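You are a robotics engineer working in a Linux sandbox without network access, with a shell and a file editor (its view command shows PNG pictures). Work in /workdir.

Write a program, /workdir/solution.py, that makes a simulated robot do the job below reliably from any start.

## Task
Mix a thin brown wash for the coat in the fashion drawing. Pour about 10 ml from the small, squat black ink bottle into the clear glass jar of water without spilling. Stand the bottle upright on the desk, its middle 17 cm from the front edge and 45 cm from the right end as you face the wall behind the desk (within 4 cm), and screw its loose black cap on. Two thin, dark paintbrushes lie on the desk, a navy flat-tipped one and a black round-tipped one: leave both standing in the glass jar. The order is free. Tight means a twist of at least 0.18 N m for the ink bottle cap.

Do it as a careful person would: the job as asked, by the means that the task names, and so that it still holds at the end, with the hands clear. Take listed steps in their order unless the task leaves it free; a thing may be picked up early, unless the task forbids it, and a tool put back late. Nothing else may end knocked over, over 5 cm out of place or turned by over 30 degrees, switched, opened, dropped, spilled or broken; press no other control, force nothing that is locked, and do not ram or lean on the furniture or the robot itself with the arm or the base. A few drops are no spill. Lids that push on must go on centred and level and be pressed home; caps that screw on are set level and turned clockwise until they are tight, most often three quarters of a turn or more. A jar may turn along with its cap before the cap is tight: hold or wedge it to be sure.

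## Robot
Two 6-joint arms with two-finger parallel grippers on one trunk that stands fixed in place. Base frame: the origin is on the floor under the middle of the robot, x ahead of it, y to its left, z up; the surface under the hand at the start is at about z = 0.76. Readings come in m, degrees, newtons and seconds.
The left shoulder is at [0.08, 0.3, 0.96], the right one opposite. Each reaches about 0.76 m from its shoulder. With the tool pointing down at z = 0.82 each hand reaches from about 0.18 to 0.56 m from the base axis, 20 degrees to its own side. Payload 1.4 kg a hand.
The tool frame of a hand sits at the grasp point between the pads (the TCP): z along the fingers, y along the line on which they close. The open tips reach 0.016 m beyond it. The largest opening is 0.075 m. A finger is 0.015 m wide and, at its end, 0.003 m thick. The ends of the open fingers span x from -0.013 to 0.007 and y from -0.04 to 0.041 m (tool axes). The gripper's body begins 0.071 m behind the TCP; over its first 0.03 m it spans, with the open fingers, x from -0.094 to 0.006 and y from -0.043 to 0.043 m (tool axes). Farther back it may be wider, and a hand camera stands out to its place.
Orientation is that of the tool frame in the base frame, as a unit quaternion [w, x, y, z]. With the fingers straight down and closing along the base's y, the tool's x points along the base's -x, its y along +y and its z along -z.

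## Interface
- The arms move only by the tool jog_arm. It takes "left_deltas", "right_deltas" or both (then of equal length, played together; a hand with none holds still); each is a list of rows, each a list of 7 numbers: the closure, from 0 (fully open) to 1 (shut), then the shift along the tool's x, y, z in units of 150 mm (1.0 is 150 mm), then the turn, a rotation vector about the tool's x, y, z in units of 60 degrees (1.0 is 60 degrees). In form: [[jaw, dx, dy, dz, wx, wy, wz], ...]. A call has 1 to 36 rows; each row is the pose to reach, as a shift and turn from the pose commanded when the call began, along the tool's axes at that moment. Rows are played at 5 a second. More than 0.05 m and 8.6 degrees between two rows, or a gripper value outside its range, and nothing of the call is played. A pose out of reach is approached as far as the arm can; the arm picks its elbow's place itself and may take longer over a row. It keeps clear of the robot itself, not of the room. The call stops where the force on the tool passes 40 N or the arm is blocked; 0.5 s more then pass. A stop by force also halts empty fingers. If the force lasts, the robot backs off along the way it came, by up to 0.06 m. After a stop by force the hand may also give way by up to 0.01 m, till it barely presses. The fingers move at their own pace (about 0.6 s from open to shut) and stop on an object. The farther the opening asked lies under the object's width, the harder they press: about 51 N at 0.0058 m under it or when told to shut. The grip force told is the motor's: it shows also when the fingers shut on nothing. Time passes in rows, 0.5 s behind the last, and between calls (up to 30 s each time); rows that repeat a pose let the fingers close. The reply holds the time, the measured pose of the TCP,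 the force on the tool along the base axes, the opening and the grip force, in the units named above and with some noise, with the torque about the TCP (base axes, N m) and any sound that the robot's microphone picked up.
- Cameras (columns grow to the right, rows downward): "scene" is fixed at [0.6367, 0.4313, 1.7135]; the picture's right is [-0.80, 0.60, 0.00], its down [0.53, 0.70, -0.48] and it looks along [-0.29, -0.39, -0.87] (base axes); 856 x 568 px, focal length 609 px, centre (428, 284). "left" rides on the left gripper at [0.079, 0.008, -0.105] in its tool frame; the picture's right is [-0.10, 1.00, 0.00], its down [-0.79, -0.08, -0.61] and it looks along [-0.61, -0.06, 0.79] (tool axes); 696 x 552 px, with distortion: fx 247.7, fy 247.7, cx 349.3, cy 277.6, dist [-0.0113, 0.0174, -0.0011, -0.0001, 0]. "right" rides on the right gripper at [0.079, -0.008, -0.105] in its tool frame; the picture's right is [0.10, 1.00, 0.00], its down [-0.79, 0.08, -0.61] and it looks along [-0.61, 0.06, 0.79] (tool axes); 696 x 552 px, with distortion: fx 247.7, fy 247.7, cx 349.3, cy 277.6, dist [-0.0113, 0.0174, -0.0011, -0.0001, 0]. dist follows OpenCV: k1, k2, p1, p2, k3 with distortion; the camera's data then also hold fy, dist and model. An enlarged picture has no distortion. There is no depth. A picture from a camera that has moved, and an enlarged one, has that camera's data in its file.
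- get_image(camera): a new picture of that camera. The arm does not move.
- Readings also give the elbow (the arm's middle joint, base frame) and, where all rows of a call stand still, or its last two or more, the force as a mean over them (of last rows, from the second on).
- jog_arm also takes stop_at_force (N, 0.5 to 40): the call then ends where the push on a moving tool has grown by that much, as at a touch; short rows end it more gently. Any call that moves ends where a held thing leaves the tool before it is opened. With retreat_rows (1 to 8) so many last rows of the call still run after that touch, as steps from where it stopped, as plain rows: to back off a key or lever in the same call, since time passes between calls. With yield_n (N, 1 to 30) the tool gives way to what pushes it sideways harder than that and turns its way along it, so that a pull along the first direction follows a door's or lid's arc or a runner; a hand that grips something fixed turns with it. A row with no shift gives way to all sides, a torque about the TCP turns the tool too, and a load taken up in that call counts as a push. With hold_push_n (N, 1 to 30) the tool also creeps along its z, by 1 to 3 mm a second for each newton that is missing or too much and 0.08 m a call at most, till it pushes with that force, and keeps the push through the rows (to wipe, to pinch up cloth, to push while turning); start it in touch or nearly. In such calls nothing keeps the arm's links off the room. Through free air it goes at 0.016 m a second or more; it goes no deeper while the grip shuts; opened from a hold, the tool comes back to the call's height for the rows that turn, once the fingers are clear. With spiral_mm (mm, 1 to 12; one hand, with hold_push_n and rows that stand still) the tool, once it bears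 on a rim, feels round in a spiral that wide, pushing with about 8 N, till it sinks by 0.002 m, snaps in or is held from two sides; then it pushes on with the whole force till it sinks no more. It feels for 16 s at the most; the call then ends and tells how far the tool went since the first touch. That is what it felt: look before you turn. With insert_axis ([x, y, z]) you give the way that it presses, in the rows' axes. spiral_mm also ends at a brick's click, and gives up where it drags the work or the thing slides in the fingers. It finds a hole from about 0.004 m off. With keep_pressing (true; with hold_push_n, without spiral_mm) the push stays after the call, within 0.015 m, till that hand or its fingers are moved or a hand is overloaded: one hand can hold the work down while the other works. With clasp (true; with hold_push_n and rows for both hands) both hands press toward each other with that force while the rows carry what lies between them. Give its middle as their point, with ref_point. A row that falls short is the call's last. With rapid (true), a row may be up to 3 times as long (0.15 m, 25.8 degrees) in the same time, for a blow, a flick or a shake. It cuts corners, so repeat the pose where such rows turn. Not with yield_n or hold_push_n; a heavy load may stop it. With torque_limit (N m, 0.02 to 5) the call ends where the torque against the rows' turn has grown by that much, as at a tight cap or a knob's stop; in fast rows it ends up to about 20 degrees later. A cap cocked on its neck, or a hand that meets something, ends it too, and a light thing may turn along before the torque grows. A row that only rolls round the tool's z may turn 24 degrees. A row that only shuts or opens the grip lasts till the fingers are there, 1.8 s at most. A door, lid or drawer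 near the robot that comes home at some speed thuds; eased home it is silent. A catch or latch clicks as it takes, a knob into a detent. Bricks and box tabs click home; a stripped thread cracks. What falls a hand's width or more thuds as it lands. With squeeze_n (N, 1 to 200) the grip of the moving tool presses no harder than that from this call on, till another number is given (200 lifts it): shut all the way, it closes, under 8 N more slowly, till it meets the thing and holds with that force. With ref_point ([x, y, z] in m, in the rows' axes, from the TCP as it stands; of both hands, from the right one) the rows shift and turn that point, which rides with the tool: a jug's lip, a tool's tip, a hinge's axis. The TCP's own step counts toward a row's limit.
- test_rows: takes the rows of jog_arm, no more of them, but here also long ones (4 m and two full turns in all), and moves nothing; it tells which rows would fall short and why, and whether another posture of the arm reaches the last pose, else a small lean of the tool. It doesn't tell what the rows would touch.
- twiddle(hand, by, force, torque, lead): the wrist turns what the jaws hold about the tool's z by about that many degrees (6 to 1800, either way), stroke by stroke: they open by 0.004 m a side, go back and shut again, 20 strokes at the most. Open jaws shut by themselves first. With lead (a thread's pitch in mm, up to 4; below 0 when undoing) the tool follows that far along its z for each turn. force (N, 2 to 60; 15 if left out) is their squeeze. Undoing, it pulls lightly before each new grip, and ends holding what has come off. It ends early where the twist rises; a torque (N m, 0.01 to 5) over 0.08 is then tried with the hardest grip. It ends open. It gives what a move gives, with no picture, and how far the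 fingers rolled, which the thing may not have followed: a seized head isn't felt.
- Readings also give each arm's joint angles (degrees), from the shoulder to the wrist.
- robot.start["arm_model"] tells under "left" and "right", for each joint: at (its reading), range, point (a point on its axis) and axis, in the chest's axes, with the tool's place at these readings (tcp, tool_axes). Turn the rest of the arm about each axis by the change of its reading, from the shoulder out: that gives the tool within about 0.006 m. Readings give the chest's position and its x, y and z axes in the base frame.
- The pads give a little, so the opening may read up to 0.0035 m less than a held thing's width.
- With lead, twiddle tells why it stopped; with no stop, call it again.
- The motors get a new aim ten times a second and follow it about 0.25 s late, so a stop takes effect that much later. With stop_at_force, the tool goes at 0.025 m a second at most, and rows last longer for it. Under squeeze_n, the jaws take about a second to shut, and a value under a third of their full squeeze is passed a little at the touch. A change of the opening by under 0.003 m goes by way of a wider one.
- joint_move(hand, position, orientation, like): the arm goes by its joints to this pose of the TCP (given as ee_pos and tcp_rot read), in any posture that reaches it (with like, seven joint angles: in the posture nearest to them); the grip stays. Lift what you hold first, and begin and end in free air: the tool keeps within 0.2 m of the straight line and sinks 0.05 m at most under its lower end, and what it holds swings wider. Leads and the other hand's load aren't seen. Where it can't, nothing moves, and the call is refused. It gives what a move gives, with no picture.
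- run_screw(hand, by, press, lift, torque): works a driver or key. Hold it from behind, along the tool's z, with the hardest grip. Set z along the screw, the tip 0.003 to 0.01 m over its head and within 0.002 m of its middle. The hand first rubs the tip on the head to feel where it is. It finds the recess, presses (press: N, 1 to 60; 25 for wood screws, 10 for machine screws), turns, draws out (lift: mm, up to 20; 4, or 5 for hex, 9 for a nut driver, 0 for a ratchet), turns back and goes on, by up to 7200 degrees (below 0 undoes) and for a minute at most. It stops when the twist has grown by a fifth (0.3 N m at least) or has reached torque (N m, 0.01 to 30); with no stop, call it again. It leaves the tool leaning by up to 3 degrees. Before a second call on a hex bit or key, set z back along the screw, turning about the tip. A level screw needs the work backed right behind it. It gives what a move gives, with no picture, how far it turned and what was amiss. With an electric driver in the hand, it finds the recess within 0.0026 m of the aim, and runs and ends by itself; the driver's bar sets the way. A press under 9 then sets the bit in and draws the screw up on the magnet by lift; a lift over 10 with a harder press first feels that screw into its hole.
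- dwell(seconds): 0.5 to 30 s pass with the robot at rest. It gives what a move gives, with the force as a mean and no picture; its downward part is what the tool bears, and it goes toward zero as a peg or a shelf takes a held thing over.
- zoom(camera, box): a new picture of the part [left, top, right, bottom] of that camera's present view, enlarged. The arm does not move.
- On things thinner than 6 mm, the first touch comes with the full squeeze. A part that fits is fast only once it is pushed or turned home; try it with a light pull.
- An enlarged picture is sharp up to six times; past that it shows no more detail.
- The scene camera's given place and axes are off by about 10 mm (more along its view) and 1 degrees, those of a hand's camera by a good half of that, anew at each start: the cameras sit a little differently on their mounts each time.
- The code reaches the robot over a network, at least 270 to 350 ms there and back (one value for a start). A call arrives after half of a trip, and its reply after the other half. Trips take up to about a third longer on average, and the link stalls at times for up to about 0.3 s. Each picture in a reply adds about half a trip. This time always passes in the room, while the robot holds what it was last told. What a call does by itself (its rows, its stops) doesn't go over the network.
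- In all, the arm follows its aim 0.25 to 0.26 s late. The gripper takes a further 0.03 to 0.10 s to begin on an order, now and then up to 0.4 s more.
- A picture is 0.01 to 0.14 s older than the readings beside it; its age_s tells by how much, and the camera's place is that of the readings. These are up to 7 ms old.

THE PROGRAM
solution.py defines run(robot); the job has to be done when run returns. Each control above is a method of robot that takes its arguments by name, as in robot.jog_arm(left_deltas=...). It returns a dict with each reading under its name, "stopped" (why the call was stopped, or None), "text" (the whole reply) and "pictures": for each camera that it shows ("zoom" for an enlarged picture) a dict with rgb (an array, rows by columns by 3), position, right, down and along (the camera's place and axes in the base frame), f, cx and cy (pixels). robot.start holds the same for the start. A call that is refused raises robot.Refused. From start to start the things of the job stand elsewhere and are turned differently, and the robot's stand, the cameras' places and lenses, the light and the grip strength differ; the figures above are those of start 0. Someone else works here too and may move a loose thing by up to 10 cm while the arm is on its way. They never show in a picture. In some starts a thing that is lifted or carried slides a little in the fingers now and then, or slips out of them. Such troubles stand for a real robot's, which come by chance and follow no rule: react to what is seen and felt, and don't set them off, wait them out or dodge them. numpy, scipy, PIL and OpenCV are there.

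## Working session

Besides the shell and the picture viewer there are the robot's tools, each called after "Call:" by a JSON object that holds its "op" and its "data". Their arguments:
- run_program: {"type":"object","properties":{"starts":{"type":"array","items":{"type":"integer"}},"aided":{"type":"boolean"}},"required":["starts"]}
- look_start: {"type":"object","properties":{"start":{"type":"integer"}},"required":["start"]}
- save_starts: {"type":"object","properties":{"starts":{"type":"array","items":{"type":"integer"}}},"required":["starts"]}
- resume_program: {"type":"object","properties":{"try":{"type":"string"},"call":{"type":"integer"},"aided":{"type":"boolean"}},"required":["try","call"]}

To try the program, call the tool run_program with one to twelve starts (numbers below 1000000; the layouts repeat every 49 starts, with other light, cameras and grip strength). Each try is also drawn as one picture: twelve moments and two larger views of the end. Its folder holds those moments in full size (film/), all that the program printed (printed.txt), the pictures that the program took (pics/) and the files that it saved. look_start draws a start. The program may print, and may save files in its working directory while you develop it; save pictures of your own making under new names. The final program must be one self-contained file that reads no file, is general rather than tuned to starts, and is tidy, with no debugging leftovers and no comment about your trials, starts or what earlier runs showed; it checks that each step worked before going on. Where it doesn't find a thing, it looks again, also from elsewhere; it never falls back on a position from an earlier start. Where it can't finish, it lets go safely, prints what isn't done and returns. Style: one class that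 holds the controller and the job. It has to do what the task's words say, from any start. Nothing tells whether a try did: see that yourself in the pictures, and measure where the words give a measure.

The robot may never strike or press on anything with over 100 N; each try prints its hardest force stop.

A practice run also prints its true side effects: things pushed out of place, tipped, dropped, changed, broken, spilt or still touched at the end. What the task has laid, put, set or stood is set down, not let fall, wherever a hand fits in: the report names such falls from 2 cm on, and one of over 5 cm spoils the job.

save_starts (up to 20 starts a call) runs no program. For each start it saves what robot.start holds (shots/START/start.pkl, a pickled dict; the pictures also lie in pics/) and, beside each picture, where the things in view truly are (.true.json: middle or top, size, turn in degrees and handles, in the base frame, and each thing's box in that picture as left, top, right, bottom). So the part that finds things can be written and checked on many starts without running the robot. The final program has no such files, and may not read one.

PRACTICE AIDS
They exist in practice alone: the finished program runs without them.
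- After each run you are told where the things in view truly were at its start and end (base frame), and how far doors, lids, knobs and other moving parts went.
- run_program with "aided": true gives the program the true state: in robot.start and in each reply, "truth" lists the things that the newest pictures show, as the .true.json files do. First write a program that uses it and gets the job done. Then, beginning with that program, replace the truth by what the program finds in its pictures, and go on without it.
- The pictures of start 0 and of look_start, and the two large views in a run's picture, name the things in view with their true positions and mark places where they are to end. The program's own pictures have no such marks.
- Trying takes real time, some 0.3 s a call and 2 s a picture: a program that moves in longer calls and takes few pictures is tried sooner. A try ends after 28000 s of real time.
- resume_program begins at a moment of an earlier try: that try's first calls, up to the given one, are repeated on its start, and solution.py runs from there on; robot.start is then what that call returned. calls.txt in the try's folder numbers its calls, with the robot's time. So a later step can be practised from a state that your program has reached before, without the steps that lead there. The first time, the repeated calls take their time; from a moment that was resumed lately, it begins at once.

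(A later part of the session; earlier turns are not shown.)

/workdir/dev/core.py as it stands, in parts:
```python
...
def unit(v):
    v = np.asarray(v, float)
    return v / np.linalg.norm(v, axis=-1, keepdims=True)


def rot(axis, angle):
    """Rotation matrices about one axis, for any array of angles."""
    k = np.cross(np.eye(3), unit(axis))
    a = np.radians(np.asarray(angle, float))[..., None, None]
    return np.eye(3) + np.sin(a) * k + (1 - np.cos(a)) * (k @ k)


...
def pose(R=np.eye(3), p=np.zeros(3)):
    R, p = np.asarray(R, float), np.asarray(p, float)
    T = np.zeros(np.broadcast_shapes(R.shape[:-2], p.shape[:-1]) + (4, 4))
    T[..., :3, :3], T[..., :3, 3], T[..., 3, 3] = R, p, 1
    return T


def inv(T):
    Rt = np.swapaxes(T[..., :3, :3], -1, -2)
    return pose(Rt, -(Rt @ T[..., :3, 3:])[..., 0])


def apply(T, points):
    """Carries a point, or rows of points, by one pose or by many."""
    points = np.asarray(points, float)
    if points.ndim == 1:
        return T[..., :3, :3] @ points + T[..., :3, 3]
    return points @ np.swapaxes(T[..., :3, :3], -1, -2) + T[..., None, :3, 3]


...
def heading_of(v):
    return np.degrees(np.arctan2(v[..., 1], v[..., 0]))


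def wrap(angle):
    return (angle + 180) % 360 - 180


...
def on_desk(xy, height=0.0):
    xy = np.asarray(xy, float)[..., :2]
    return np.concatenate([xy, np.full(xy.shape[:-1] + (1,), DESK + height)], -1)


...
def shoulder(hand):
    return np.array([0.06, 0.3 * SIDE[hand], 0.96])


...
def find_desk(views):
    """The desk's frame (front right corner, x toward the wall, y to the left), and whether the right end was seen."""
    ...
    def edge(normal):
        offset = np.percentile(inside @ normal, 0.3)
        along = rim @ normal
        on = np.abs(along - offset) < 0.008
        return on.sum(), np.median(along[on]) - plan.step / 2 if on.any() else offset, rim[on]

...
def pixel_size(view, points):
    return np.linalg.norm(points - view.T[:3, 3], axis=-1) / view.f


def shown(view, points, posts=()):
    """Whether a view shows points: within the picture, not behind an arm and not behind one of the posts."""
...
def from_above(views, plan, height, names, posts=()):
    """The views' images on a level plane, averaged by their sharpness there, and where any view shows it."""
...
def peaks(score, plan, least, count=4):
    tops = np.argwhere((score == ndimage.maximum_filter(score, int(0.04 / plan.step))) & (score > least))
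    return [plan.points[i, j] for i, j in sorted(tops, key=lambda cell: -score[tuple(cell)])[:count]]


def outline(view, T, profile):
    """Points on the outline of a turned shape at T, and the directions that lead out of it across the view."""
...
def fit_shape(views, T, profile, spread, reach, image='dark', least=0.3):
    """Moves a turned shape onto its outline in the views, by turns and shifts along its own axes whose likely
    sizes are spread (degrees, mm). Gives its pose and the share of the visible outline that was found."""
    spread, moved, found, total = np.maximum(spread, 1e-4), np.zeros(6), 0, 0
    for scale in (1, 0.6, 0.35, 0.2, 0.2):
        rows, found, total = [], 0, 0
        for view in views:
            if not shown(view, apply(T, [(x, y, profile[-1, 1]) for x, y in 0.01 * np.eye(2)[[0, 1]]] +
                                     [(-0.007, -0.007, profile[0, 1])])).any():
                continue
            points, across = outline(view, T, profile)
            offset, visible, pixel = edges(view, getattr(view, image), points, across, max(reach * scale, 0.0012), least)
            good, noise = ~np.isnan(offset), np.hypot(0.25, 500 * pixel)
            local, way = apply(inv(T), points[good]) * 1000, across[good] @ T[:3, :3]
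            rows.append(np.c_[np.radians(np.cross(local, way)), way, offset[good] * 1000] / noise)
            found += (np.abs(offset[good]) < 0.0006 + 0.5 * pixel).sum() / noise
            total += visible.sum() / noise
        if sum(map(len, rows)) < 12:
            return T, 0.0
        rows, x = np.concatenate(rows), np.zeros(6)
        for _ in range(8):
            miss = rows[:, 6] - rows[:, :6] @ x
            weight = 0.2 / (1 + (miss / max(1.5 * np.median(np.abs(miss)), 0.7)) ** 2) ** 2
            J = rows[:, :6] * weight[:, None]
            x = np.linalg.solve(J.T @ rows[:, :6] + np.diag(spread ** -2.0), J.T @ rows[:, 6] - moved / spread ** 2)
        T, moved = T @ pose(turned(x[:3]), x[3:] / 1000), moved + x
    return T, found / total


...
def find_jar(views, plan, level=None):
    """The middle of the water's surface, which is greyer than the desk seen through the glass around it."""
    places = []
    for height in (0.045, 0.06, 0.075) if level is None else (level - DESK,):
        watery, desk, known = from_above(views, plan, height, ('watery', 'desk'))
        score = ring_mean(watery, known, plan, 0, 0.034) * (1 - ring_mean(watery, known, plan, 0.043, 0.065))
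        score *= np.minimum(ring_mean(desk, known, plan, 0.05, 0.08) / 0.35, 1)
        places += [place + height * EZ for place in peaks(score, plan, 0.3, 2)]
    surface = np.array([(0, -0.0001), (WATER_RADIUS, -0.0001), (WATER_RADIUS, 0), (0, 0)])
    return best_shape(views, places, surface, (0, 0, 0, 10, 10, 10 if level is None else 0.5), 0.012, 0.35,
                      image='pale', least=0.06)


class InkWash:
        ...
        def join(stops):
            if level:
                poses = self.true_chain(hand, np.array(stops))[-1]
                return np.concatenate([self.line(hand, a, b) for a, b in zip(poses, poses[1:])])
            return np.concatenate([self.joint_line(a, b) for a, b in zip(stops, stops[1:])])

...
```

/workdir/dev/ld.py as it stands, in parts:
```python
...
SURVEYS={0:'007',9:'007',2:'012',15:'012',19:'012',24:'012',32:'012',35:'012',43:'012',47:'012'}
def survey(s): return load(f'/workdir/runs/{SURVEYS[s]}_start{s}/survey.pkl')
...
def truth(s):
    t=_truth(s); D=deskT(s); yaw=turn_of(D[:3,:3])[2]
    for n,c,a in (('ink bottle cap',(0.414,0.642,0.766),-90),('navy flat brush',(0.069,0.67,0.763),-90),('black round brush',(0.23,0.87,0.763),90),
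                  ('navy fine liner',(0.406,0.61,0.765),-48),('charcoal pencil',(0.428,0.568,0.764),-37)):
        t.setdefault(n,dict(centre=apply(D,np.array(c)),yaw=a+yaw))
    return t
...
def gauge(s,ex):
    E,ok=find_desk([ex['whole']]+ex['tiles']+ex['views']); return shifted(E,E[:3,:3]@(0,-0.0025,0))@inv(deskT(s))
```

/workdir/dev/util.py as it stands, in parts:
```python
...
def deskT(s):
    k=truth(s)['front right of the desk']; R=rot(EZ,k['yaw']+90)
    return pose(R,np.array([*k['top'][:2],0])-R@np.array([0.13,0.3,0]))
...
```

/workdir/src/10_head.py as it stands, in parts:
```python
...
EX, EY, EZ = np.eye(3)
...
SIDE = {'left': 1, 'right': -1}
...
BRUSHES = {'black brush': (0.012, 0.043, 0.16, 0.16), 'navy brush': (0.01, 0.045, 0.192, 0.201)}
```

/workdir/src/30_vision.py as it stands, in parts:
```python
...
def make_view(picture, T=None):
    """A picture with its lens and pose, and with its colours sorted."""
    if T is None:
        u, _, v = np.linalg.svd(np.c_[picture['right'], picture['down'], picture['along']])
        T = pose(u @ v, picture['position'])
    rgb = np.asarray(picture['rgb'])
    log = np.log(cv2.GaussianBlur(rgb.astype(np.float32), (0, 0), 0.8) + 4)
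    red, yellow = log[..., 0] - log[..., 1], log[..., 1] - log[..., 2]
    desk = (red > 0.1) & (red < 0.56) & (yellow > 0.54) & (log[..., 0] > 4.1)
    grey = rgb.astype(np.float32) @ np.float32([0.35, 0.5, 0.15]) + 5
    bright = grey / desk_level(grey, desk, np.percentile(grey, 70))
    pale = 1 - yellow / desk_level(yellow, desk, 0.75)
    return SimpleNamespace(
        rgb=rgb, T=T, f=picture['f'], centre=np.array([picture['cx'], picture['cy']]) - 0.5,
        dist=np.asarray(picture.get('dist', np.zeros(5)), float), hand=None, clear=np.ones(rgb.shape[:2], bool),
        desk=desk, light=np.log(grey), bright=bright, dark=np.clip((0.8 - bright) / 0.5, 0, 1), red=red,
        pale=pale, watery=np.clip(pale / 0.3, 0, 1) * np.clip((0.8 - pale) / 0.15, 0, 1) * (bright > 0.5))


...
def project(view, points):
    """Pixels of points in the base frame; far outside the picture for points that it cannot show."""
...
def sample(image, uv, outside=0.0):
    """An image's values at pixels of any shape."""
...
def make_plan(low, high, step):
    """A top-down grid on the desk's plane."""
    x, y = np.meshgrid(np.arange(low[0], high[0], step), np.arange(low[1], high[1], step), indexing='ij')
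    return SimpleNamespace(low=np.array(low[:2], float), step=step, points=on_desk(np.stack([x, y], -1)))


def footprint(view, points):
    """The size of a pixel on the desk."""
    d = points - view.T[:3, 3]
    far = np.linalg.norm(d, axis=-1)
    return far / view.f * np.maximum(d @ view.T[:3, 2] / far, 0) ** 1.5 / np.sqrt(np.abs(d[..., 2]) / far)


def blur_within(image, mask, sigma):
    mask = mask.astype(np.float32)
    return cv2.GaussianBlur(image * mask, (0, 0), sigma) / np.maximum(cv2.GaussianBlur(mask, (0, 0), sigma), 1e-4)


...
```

View /workdir/view/a.png

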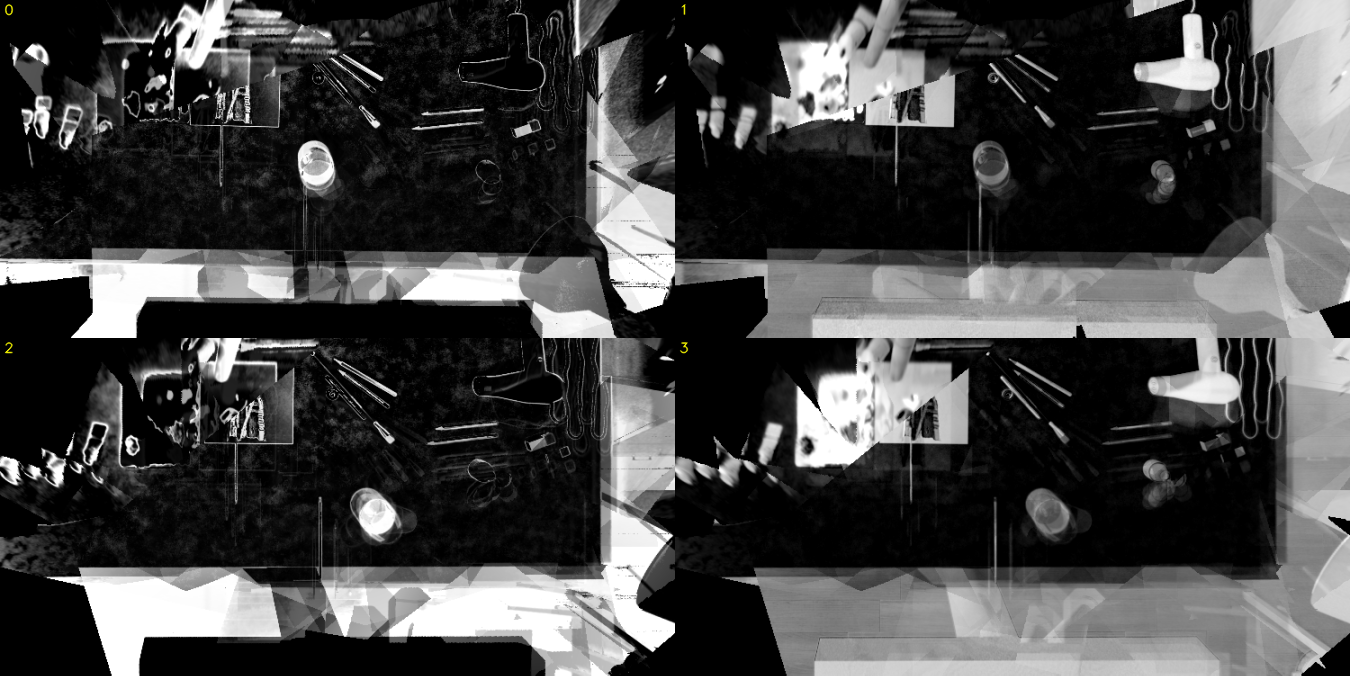

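```bash
cd /workdir && python3 - <<'E'
p='src/30_vision.py'; s=open(p).read()
s=s.replace("np.clip(pale / 0.3, 0, 1)","np.clip(pale / 0.24, 0, 1)")
s=s.replace("""    return SimpleNamespace(low=np.array(low[:2], float), step=step, points=on_desk(np.stack([x, y], -1)))
""","""    return SimpleNamespace(low=np.array(low[:2], float), step=step, points=on_desk(np.stack([x, y], -1)))


def search_plan(desk, step, near=None):
    \"\"\"A grid whose cells are marked where a thing can be within reach, or near a given place.\"\"\"
    low, high = ((0.0, -0.85), (0.9, 0.85)) if near is None else (near[:2] - 0.24, near[:2] + 0.24)
    plan = make_plan(low, high, step)
    x, y, _ = np.moveaxis(apply(inv(desk), plan.points), -1, 0)
    far = np.min([np.linalg.norm((plan.points - shoulder(hand))[..., :2], axis=-1) for hand in SIDE], axis=0)
    plan.allowed = (x > 0.005) & (x < 0.54) & (y > 0.02) & (far < 0.82)
    if near is not None:
        plan.allowed &= np.linalg.norm((plan.points - near)[..., :2], axis=-1) < 0.17
    return plan
""")
open(p,'w').write(s)
p='src/42_things.py'; s=open(p).read()
s=s.replace("""    tops = np.argwhere((score == ndimage.maximum_filter(score, int(0.04 / plan.step))) & (score > least))
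""","""    tops = np.argwhere((score == ndimage.maximum_filter(score, int(0.04 / plan.step))) & (score > least) & plan.allowed)
""")
s=s.replace("""            if not shown(view, apply(T, [(x, y, profile[-1, 1]) for x, y in 0.01 * np.eye(2)[[0, 1]]] +
                                     [(-0.007, -0.007, profile[0, 1])])).any():
                continue
            points, across = outline(view, T, profile)
""","""            points, across = outline(view, T, profile)
            if shown(view, points).sum() < 6:
                continue
""")
s=s.replace("""        places += [place + height * EZ for place in peaks(score, plan, 0.3, 2)]
""","""        places += [place + height * EZ for place in peaks(score, plan, 0.3, 3)]
""")
s+='''

def rod(begin, end):
    return np.array([(0, begin), (BRUSH_RADIUS, begin), (BRUSH_RADIUS, end), (0, end)])


def lying(point, direction):
    """The frame of a brush that lies on the desk: z along it, x up."""
    direction = unit(direction * (1, 1, 0))
    return pose(np.c_[EZ, np.cross(direction, EZ), direction], on_desk(point, BRUSH_RADIUS))


def rod_pattern(views, T, along, posts=()):
    """Along a frame's z: the brightness of a thin rod's core and of its sides against the background, its
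    blueness, and where that is known."""
    points = apply(T, along[:, None] * EZ)
    offsets = np.array([-7, -6, -3.2, -0.8, 0, 0.8, 3.2, 6, 7]) / 1000
    total, count = np.zeros((2, len(along), len(offsets))), np.zeros(len(along))
    for view in views:
        across = np.cross(T[:3, 2], unit(points - view.T[:3, 3]))
        strip = points[:, None] + offsets[:, None] * unit(across)[:, None]
        bright, pale = (sample(image, project(view, strip)) for image in (view.bright, view.pale))
        behind = np.minimum(bright[:, :2].mean(1), bright[:, -2:].mean(1))
        weight = shown(view, strip, posts).all(1) * (behind > 0.5) * np.linalg.norm(across, axis=1)
        weight = weight / (pixel_size(view, points) * 1000 + 0.4) ** 3
        total += weight[:, None] * np.array([bright / np.clip(behind, 0.5, 1)[:, None], pale])
        count += weight
    bright, pale = total / np.maximum(count, 1e-9)[:, None]
    return bright[:, 3:6].mean(1), bright[:, [2, 6]].mean(1), pale[:, 3:6].mean(1), count > 0.02


def match_brush(views, T, name, reach, posts=()):
    """Slides a brush's pattern along a frame's z. Gives the frame at the bristles' tip and how well it fits."""
    ferrule, handle, end, length = BRUSHES[name]
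    along = np.arange(-reach - 0.02, reach + length + 0.02, 0.001)
    core, sides, blue, known = rod_pattern(views, T, along, posts)
    s = np.arange(-0.02, length + 0.0195, 0.001)
    expected = np.select([s < 0, s < ferrule, s < handle, s < end], [1, 0.75, 0.58, 0.3], 1.0)
    core, sides, blue, known = (np.lib.stride_tricks.sliding_window_view(a, len(s)) for a in (core, sides, blue, known))
    gain = (known * (0.06 - np.minimum((np.minimum(core, 1) - expected) ** 2, 0.25))).sum(1) / 0.06 / len(s)
    k = np.argmax(gain)
    shaft = known[k] & (expected == 0.3)
    if shaft.sum() < 30:
        return T, -1.0
    thick = np.median(sides[k][shaft]) < 0.62
    odd = np.median(blue[k][shaft]) - (1.15 if name == 'navy brush' else 0.85)
    return T @ pose(p=(along[k] + 0.02) * EZ), gain[k] - thick - np.clip(abs(odd) - 0.15, 0, 0.3)


def find_brushes(views, plan, names, posts=()):
    """The frames of brushes on the desk, by name: thin dark rods with a paler ferrule at the bristles' end."""
    bright, known = from_above(views, plan, BRUSH_RADIUS, ('bright',), posts)
    bright = np.where(known, np.minimum(bright, 1), 0).astype(np.float32)
    around = cv2.morphologyEx(bright, cv2.MORPH_CLOSE, cv2.getStructuringElement(cv2.MORPH_ELLIPSE, (11, 11)))
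    thin = ((bright < 0.68 * around) & (around > 0.65) & known & plan.allowed).astype(np.uint8)
    segments = cv2.HoughLinesP(thin, 1, np.pi / 360, 35, minLineLength=45, maxLineGap=6)
    ends = [plan.points[s[1::2], s[0::2]] for s in ([] if segments is None else segments.reshape(-1, 4))]
    lines, fits = [], []
    for a, b in sorted(ends, key=lambda pair: -np.linalg.norm(pair[0] - pair[1])):
        if len(lines) > 24 or any(np.all(np.abs(apply(inv(T), [a, b])[:, 1:]) < (0.005, 0.16)) for T in lines):
            continue
        half = np.linalg.norm(b - a) / 2
        T = fit_shape(views, lying((a + b) / 2, b - a), rod(-half, half), (4, 0, 0, 0, 4, 0), 0.004, least=0.2)[0]
        lines.append(T)
        for name in names:
            for way in (T[:3, 2], -T[:3, 2]):
                fits.append((name, *match_brush(views, lying(T[:3, 3] - 0.1 * way, way), name, 0.1, posts), len(lines)))
    found, taken = {}, set()
    for name, T, score, line in sorted(fits, key=lambda fit: -fit[2]):
        if score > 0.3 and name not in found and line not in taken:
            found[name] = fit_shape(views, T, rod(*BRUSHES[name][1:3]), (2, 0, 0, 0, 2, 0), 0.002, least=0.2)[0]
            taken.add(line)
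    return found
'''
open(p,'w').write(s)
p='src/10_head.py'; s=open(p).read()
s+="BRUSH_RADIUS = 0.0023\n"
open(p,'w').write(s)
p='src/40_find.py'; s=open(p).read()
s=s.replace("np.median(along[on]) - plan.step / 2 if","np.median(along[on]) - 0.8 * plan.step if")
open(p,'w').write(s)
E
sed -i 's/return shifted(E,E\[:3,:3\]@(0,-0.0025,0))@inv(deskT(s))/return E@inv(deskT(s))/' dev/ld.py
dev/build.sh dev/empty.py; cat > dev/t8.py <<'E'
from ld import *
import core,time
mb=core.match_brush
def match_brush(*a,**k):
    r=mb(*a,**k); LOG.append((r[1],a[2][0],r[0][:3,3])); return r
core.match_brush=match_brush
for s in SURVEYS:
    job,ex=survey(s); t=truth(s); views=ex['tiles']+ex['views']; E,ok=find_desk([ex['whole']]+views); G=E@inv(deskT(s))
    t0=time.time(); LOG=[]
    jar=find_jar(views,search_plan(E,0.002)); c=on_desk(apply(G,np.array(t['jar of clean water']['centre'])))
    print(s,'jar',None if jar is None else np.round((jar-c)*1000,1),end=' ')
    f=find_brushes(views,search_plan(E,0.001),list(BRUSHES),[(on_desk(jar),0.043,jar[2]+0.003)])
    for n,m in (('navy flat brush','navy brush'),('black round brush','black brush')):
        c=apply(G,np.array(t[n]['centre'])); a=rot(EZ,t[n]['yaw']-90)[:,0]@G[:3,:3].T
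        if m in f: print(m,np.round((apply(f[m],np.array((0,0,BRUSHES[m][3]/2)))-c)*1000,1),'%.1f'%wrap(heading_of(f[m][:3,2])-heading_of(a)),end=' ')
    print(' %.1fs'%(time.time()-t0), ' '.join('%s%.2f(%.2f,%.2f)'%(n,x,*p[:2]) for x,n,p in sorted(LOG,key=lambda r:-r[0])[:7]))
E
dev/py dev/t8.py
```

```text
built
0 jar [ 0.8 -0.8 62.1] black brush [ 200.3 -817.7   -0.7] -3.2  9.2s b0.50(0.61,-0.49) b0.46(0.78,-0.50) b0.28(0.77,-0.53) b0.22(0.59,-0.53) b0.17(0.74,0.09) b0.17(0.41,0.32) n0.16(0.81,-0.50)
9 jar [ 6.6 -1.1 62.5] black brush [  10.6 -273.8   -0.7] -0.0  7.6s b0.66(0.32,-0.16) b0.65(0.44,-0.04) n0.55(0.46,-0.02) b0.51(0.31,0.12) b0.23(0.46,0.26) b0.21(0.86,-0.22) n0.20(0.32,-0.16)
2 jar [ 1.9 -0.4 63.2] black brush [-172.7 -199.8   -0.7] 179.8  7.4s b0.72(0.43,0.07) n0.64(0.46,0.07) b0.51(0.64,-0.54) b0.50(0.81,-0.55) b0.44(0.26,0.07) b0.29(0.62,-0.58) b0.27(0.45,0.27)
15 jar [-0.6 -1.9 62. ] black brush [-176.2 -199.8   -0.7] 180.0  6.9s b0.67(0.39,0.07) n0.63(0.42,0.07) b0.63(0.23,0.07) b0.51(0.76,-0.56) b0.42(0.59,-0.55) b0.34(0.40,0.27) n0.27(0.21,0.07)
19 jar [ 1.9 -1.3 62.2] black brush [-179.6 -195.2   -0.7] 180.0  6.5s b0.76(0.43,0.06) b0.58(0.26,0.06) n0.55(0.46,0.05) b0.46(0.79,-0.58) b0.41(0.45,0.25) b0.41(0.63,-0.07) b0.34(0.62,-0.57)
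24 jar [ 1.5 -2.3 62.1] black brush [-167.6 -206.5   -0.7] 179.9  6.7s b0.55(0.44,0.08) b0.51(0.27,0.08) n0.50(0.47,0.08) b0.46(0.45,0.28) b0.36(0.78,0.09) b0.36(0.65,-0.03) b0.33(0.87,-0.50)
32 jar [-1.9 -6.1 62.8] navy brush [-2.7 -4.4 -0.7] 0.1 black brush [ 0.8 -7.3 -0.7] 0.6  5.5s n0.60(0.39,-0.21) b0.54(0.52,-0.06) b0.52(0.59,-0.46) b0.49(0.25,-0.07) b0.45(0.40,-0.48) b0.40(0.39,-0.21) n0.36(0.25,-0.07)
35 jar [ 1.4 -0.2 62.9] black brush [-171.5 -200.4   -0.7] 179.7  7.5s b0.73(0.44,0.02) b0.57(0.26,0.02) b0.48(0.65,-0.59) b0.43(0.82,-0.60) n0.42(0.47,0.02) n0.29(0.88,-0.57) n0.19(0.68,-0.56)
43 jar [ 3.  -2.5 63.2] black brush [ 2.8 -1.5 -0.7] 0.6  8.3s b0.38(0.14,0.44) b0.37(0.50,0.33) b0.37(0.54,0.49) b0.32(0.56,0.31) n0.28(0.12,0.42) b0.26(0.29,0.31) b0.18(0.15,0.17)
47 jar [ 0.6 -1.2 62.7] black brush [-182.  -192.3   -0.7] 180.0  8.3s b0.55(0.43,0.10) b0.55(0.61,-0.52) b0.46(0.78,-0.54) b0.34(0.26,0.11) n0.30(0.84,-0.51) b0.23(0.82,-0.50) n0.22(0.64,-0.49)
```

```bash
cd /workdir && ls && ls src dev runs && wc -l src/* && cat src/10_head.py src/20_geom.py
```

```text
__pycache__
dev
pics
runs
shots
solution.py
src
start0
view
dev:
build.sh
core.py
devbase.py
e1.py
e2.py
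e3.py
e4.py
empty.py
exp2.py
exp3.py
kin.py
ld.py
mk.sh
mont.py
py
reg.py
summ.py
summ2.py
t.py
t2.py
t3.py
t4.py
t5.py
t6.py
t7.py
t8.py
util.py

runs:
004_start2
005_start15
005_start2
005_start7
006_start2
007_start0
007_start32
007_start9
008_start0
009_start0
010_start0
011_start0
012_start15
012_start17
012_start19
012_start2
012_start24
012_start32
012_start35
012_start43
012_start47
012_start5

src:
10_head.py
20_geom.py
30_vision.py
40_find.py
42_things.py
50_control.py
60_survey.py
   50 src/10_head.py
  179 src/20_geom.py
  181 src/30_vision.py
   38 src/40_find.py
  224 src/42_things.py
  277 src/50_control.py
  197 src/60_survey.py
 1146 total
"""Mix an ink wash: pour the ink, cap the bottle and stand it at its place, stand two brushes in the jar.

The arms' readings are off by degrees, so the job begins with a survey: the hand cameras are located against
the grain of the desk as the scene camera sees it, which calibrates all cameras and both arms in one frame.
Lengths are in metres, angles in degrees, poses are 4 x 4 matrices in the base frame.
"""
from types import SimpleNamespace

import cv2
import numpy as np
from scipy import ndimage
from scipy.optimize import least_squares
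from scipy.spatial.distance import cdist
from scipy.spatial.transform import Rotation

EX, EY, EZ = np.eye(3)
DESK = 0.76

# The robot.
SIDE = {'left': 1, 'right': -1}
OTHER = {'left': 'right', 'right': 'left'}
LINKS = (((0.02, 0, 0), EY), ((0, 0, 0.264), EY), ((-0.06, 0, 0.245), EY), ((0, 0, 0.074), EX), ((0, 0, 0.1663), EZ))
JOINT_AXES = (2, 1, 1, 1, 0, 2)
TCP_OFFSET = 0.044
LIMITS = np.array([[-120, 120], [-88, 118], [20, 175], [-88, 88], [-88, 88], [-118, 118]], float)
FRICTION = np.array([0.15, 0.6, 0.43, 0.32, 0.28, 0.3])      # how far a joint rests short of its aim
SAG = np.array([0, 0.07, 0.05, 0.5, 0.3, 0])                 # unread bending per N m of gravity
PLAY = np.array([0, 0.05, 0.0, 0.12, 0.04, 0])               # unread play that gravity takes up
MASSES = ((1, (0, 0, 0.13), 1.2), (2, (-0.05, 0, 0.125), 0.8), (3, (0, 0, 0.05), 0.4), (4, (0, 0, 0.03), 0.35),
          (5, (0, 0, -0.09), 0.6))
OPEN = 0.075
TIP = 0.016
FINGER_TIPS = np.array([[0.006, -0.039, 0.0155], [0.006, 0.039, 0.0155]])
# Usual errors of an arm: joint zeros, turn and shift of its camera, turn and shift of its foot (degrees, mm).
ERROR_MEAN = np.r_[0, -0.1, -0.2, np.zeros(10), -0.9, 0, 0, 0, -2.5]
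ERROR_SPREAD = np.r_[0.35, 0.35, 0.55, 2.8, 2, 2, 0.5, 0.5, 0.5, 5, 5, 9, 0.2, 0.3, 0.2, 12, 2, 3]
SLACK = 0.14                                                 # unread play of the first joint

# The room: boxes in the desk's frame that the arms keep out of (lamps, tall things at the back, wall, trolley).
KEEP_OUT = (((0.24, 0.1, 1.215), (2, 0.53, 3)), ((0.24, 1.5, 1.1), (2, 3, 3)), ((0.52, -2, 0), (2, 3, DESK + 0.11)),
            ((0.64, -2, 0), (2, 3, 3)), ((0.1, -2, 0), (2, -0.03, DESK + 0.12)))

# The things. Turned shapes are (radius, height) from the bottom up; the bottle's is its black part above the label.
BOTTLE = np.array([(0, 24), (22.7, 24), (22.7, 27), (21.5, 30), (18.5, 33.5), (14, 36.3), (10.5, 37.5), (10.5, 48),
                   (0, 48)]) / 1000
CAP = np.array([(0, 0), (12.6, 0), (13.3, 0.7), (13.3, 12), (0, 12)]) / 1000
JAR_RADIUS, JAR_HEIGHT, JAR_MOUTH, JAR_FLOOR, WATER_RADIUS = 0.04, 0.108, 0.031, 0.007, 0.0375
# From the tip of the bristles: where the ferrule begins, where the dark handle begins and ends, the whole length.
BRUSHES = {'black brush': (0.012, 0.043, 0.16, 0.16), 'navy brush': (0.01, 0.045, 0.192, 0.201)}
BRUSH_RADIUS = 0.0023


# ---------------------------------------------------------------- geometry

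def unit(v):
    v = np.asarray(v, float)
    return v / np.linalg.norm(v, axis=-1, keepdims=True)


def rot(axis, angle):
    """Rotation matrices about one axis, for any array of angles."""
    k = np.cross(np.eye(3), unit(axis))
    a = np.radians(np.asarray(angle, float))[..., None, None]
    return np.eye(3) + np.sin(a) * k + (1 - np.cos(a)) * (k @ k)


def turn_of(R):
    return np.degrees(Rotation.from_matrix(R).as_rotvec())


def turned(vector):
    return Rotation.from_rotvec(np.radians(vector)).as_matrix()


def pose(R=np.eye(3), p=np.zeros(3)):
    R, p = np.asarray(R, float), np.asarray(p, float)
    T = np.zeros(np.broadcast_shapes(R.shape[:-2], p.shape[:-1]) + (4, 4))
    T[..., :3, :3], T[..., :3, 3], T[..., 3, 3] = R, p, 1
    return T


def inv(T):
    Rt = np.swapaxes(T[..., :3, :3], -1, -2)
    return pose(Rt, -(Rt @ T[..., :3, 3:])[..., 0])


def apply(T, points):
    """Carries a point, or rows of points, by one pose or by many."""
    points = np.asarray(points, float)
    if points.ndim == 1:
        return T[..., :3, :3] @ points + T[..., :3, 3]
    return points @ np.swapaxes(T[..., :3, :3], -1, -2) + T[..., None, :3, 3]


def shifted(T, step):
    return pose(p=step) @ T


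def pivot(R, point):
    return pose(p=point) @ pose(R) @ pose(p=-np.asarray(point, float))


def between(A, B, n):
    """n + 1 poses from A to B, on a straight line."""
    t = np.linspace(0, 1, n + 1)[:, None]
    return pose(turned(t * turn_of(B[:3, :3] @ A[:3, :3].T)) @ A[:3, :3], A[:3, 3] + t * (B[:3, 3] - A[:3, 3]))


def leaning(heading, lean):
    """Tool axes with the fingers down, closing level, and leaning toward a heading, the camera behind them."""
    return rot(EZ, heading) @ rot(EY, 180 - np.asarray(lean, float))


def heading_of(v):
    return np.degrees(np.arctan2(v[..., 1], v[..., 0]))


def wrap(angle):
    return (angle + 180) % 360 - 180


def grid(*axes):
    return [a.ravel() for a in np.meshgrid(*axes, indexing='ij')]


def on_desk(xy, height=0.0):
    xy = np.asarray(xy, float)[..., :2]
    return np.concatenate([xy, np.full(xy.shape[:-1] + (1,), DESK + height)], -1)


# ---------------------------------------------------------------- the arms

def shoulder(hand):
    return np.array([0.06, 0.3 * SIDE[hand], 0.96])


def chain(hand, q):
    """The frames of the six joints and of the TCP."""
    q = np.asarray(q, float)
    frames = [pose(rot(EZ, q[..., 0]), shoulder(hand))]
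    for j, (offset, axis) in enumerate(LINKS):
        frames.append(frames[-1] @ pose(rot(axis, q[..., j + 1]), offset))
    return frames + [frames[-1] @ pose(p=TCP_OFFSET * EX)]


def forward(hand, q):
    return chain(hand, q)[-1]


def inverse(hand, T):
    """Joint angles, elbow up, for poses of the TCP; NaN where the arm is too short."""
    R = T[..., :3, :3]
    w = T[..., :3, 3] - TCP_OFFSET * R[..., 0] - LINKS[4][0][2] * R[..., 2] - shoulder(hand)
    q1 = heading_of(w)
    L = rot(EZ, -q1) @ R
    q5 = -np.degrees(np.arcsin(np.clip(L[..., 1, 2], -1, 1)))
    pitch = np.arctan2(L[..., 0, 2], L[..., 2, 2])
    q6 = heading_of((rot(EX, -q5) @ rot(EY, -np.degrees(pitch)) @ L)[..., 0])
    r = np.hypot(w[..., 0], w[..., 1]) - LINKS[0][0][0] - LINKS[3][0][2] * np.sin(pitch)
    h = w[..., 2] - LINKS[3][0][2] * np.cos(pitch)
    a, b = LINKS[1][0][2], np.linalg.norm(LINKS[2][0])
    c = (r * r + h * h - a * a - b * b) / (2 * a * b)
    bend = np.arccos(np.where(np.abs(c) <= 1, c, np.nan))
    q2 = np.degrees(np.arctan2(r, h) - np.arctan2(b * np.sin(bend), a + b * c))
    q3 = np.degrees(bend + np.arctan2(-LINKS[2][0][0], LINKS[2][0][2]))
    return np.stack([q1, q2, q3, wrap(np.degrees(pitch) - q2 - q3), q5, q6], -1)


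def joint_room(q):
    """Degrees left to the nearest joint end."""
    return np.nan_to_num(np.minimum(q - LIMITS[:, 0], LIMITS[:, 1] - q).min(-1), nan=-99)


def sag(hand, q):
    """The bending under the arm's own weight that the joint readings miss."""
    frames = chain(hand, q)
    torque = np.zeros(np.shape(q))
    for link, centre, mass in MASSES:
        point = apply(frames[link], centre)
        for j in range(1, link + 1):
            moment = np.cross(point - frames[j][..., :3, 3], -9.81 * mass * EZ)
            torque[..., j] += (moment * frames[j][..., :3, JOINT_AXES[j]]).sum(-1)
    return SAG * torque + PLAY * np.tanh(torque / 0.02)


def camera_mount(hand):
    along = unit([-0.6096, -0.0597 * SIDE[hand], 0.7905])
    right = np.array([-0.0975 * SIDE[hand], 0.9952, 0])
    right = unit(right - along * (along @ right))
    return pose(np.c_[right, np.cross(along, right), along], (0.0793, 0.0078 * SIDE[hand], -0.105))


def finger_points(opening):
    """Points all over the two wedge-shaped fingers, in the tool frame."""
    points = []
    for z in (0.016, 0.009, 0.0, -0.01, -0.024, -0.038, -0.054):
        back = np.interp(z, (-0.054, -0.038, 0.016), (-0.096, -0.058, -0.007))
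        thick = np.interp(z, (-0.052, -0.01, 0.016), (0.027, 0.0065, 0.003))
        for x in np.linspace(back, 0.006, 2 + int((0.006 - back) / 0.016)):
            points += [(x, s * (opening / 2 + t), z) for s in (-1, 1) for t in (0, thick)]
    return np.array(points)


def hand_balls(hand, opening):
    """The hand as balls (x, y, z, radius) in the tool frame: fingers, body, motor and camera."""
    fingers = finger_points(opening)
    balls = [(x, y, -0.077, 0.013) for x in np.linspace(-0.088, -0.003, 5) for y in np.linspace(-0.034, 0.034, 4)]
    balls += [(x, s * (opening / 2 + 0.02), -0.063, 0.01) for x in np.linspace(-0.09, 0, 5) for s in (-1, 1)]
    balls += [(-0.044, 0, z, 0.032) for z in (-0.11, -0.135, -0.16)] + [(-0.084, 0, -0.098, 0.018)]
    balls += [(x, 0.004 * SIDE[hand], -0.124, 0.009) for x in np.linspace(-0.005, 0.065, 6)]
    balls += [(0.0865, (0.008 + y) * SIDE[hand], -0.123, 0.0165) for y in (-0.005, 0.005)]
    return np.r_[np.c_[fingers, np.zeros(len(fingers))], balls]


ARM_BALLS = ((4, (-0.035, 0, 0), 0.04), (4, (-0.072, 0, 0), 0.04), (3, (0, 0, 0), 0.05), (3, (0, 0, 0.035), 0.045),
             (2, (-0.06, 0, 0.19), 0.04), (2, (-0.06, 0, 0.14), 0.04), (2, (-0.06, 0, 0.09), 0.042),
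             (2, (-0.05, 0, 0.04), 0.05), (2, (0, 0, 0), 0.055))


def post_distance(points, centre, radius, top):
    """Distance to an upright cylinder that stands on the desk."""
    out = np.hypot(points[..., 0] - centre[0], points[..., 1] - centre[1]) - radius
    up = points[..., 2] - top
    return np.hypot(np.maximum(out, 0), np.maximum(up, 0)) + np.minimum(np.maximum(out, up), 0)


def box_distance(points, low, high):
    d = np.maximum(np.asarray(low) - points, points - np.asarray(high))
    return np.linalg.norm(np.maximum(d, 0), axis=-1) + np.minimum(d.max(-1), 0)
```

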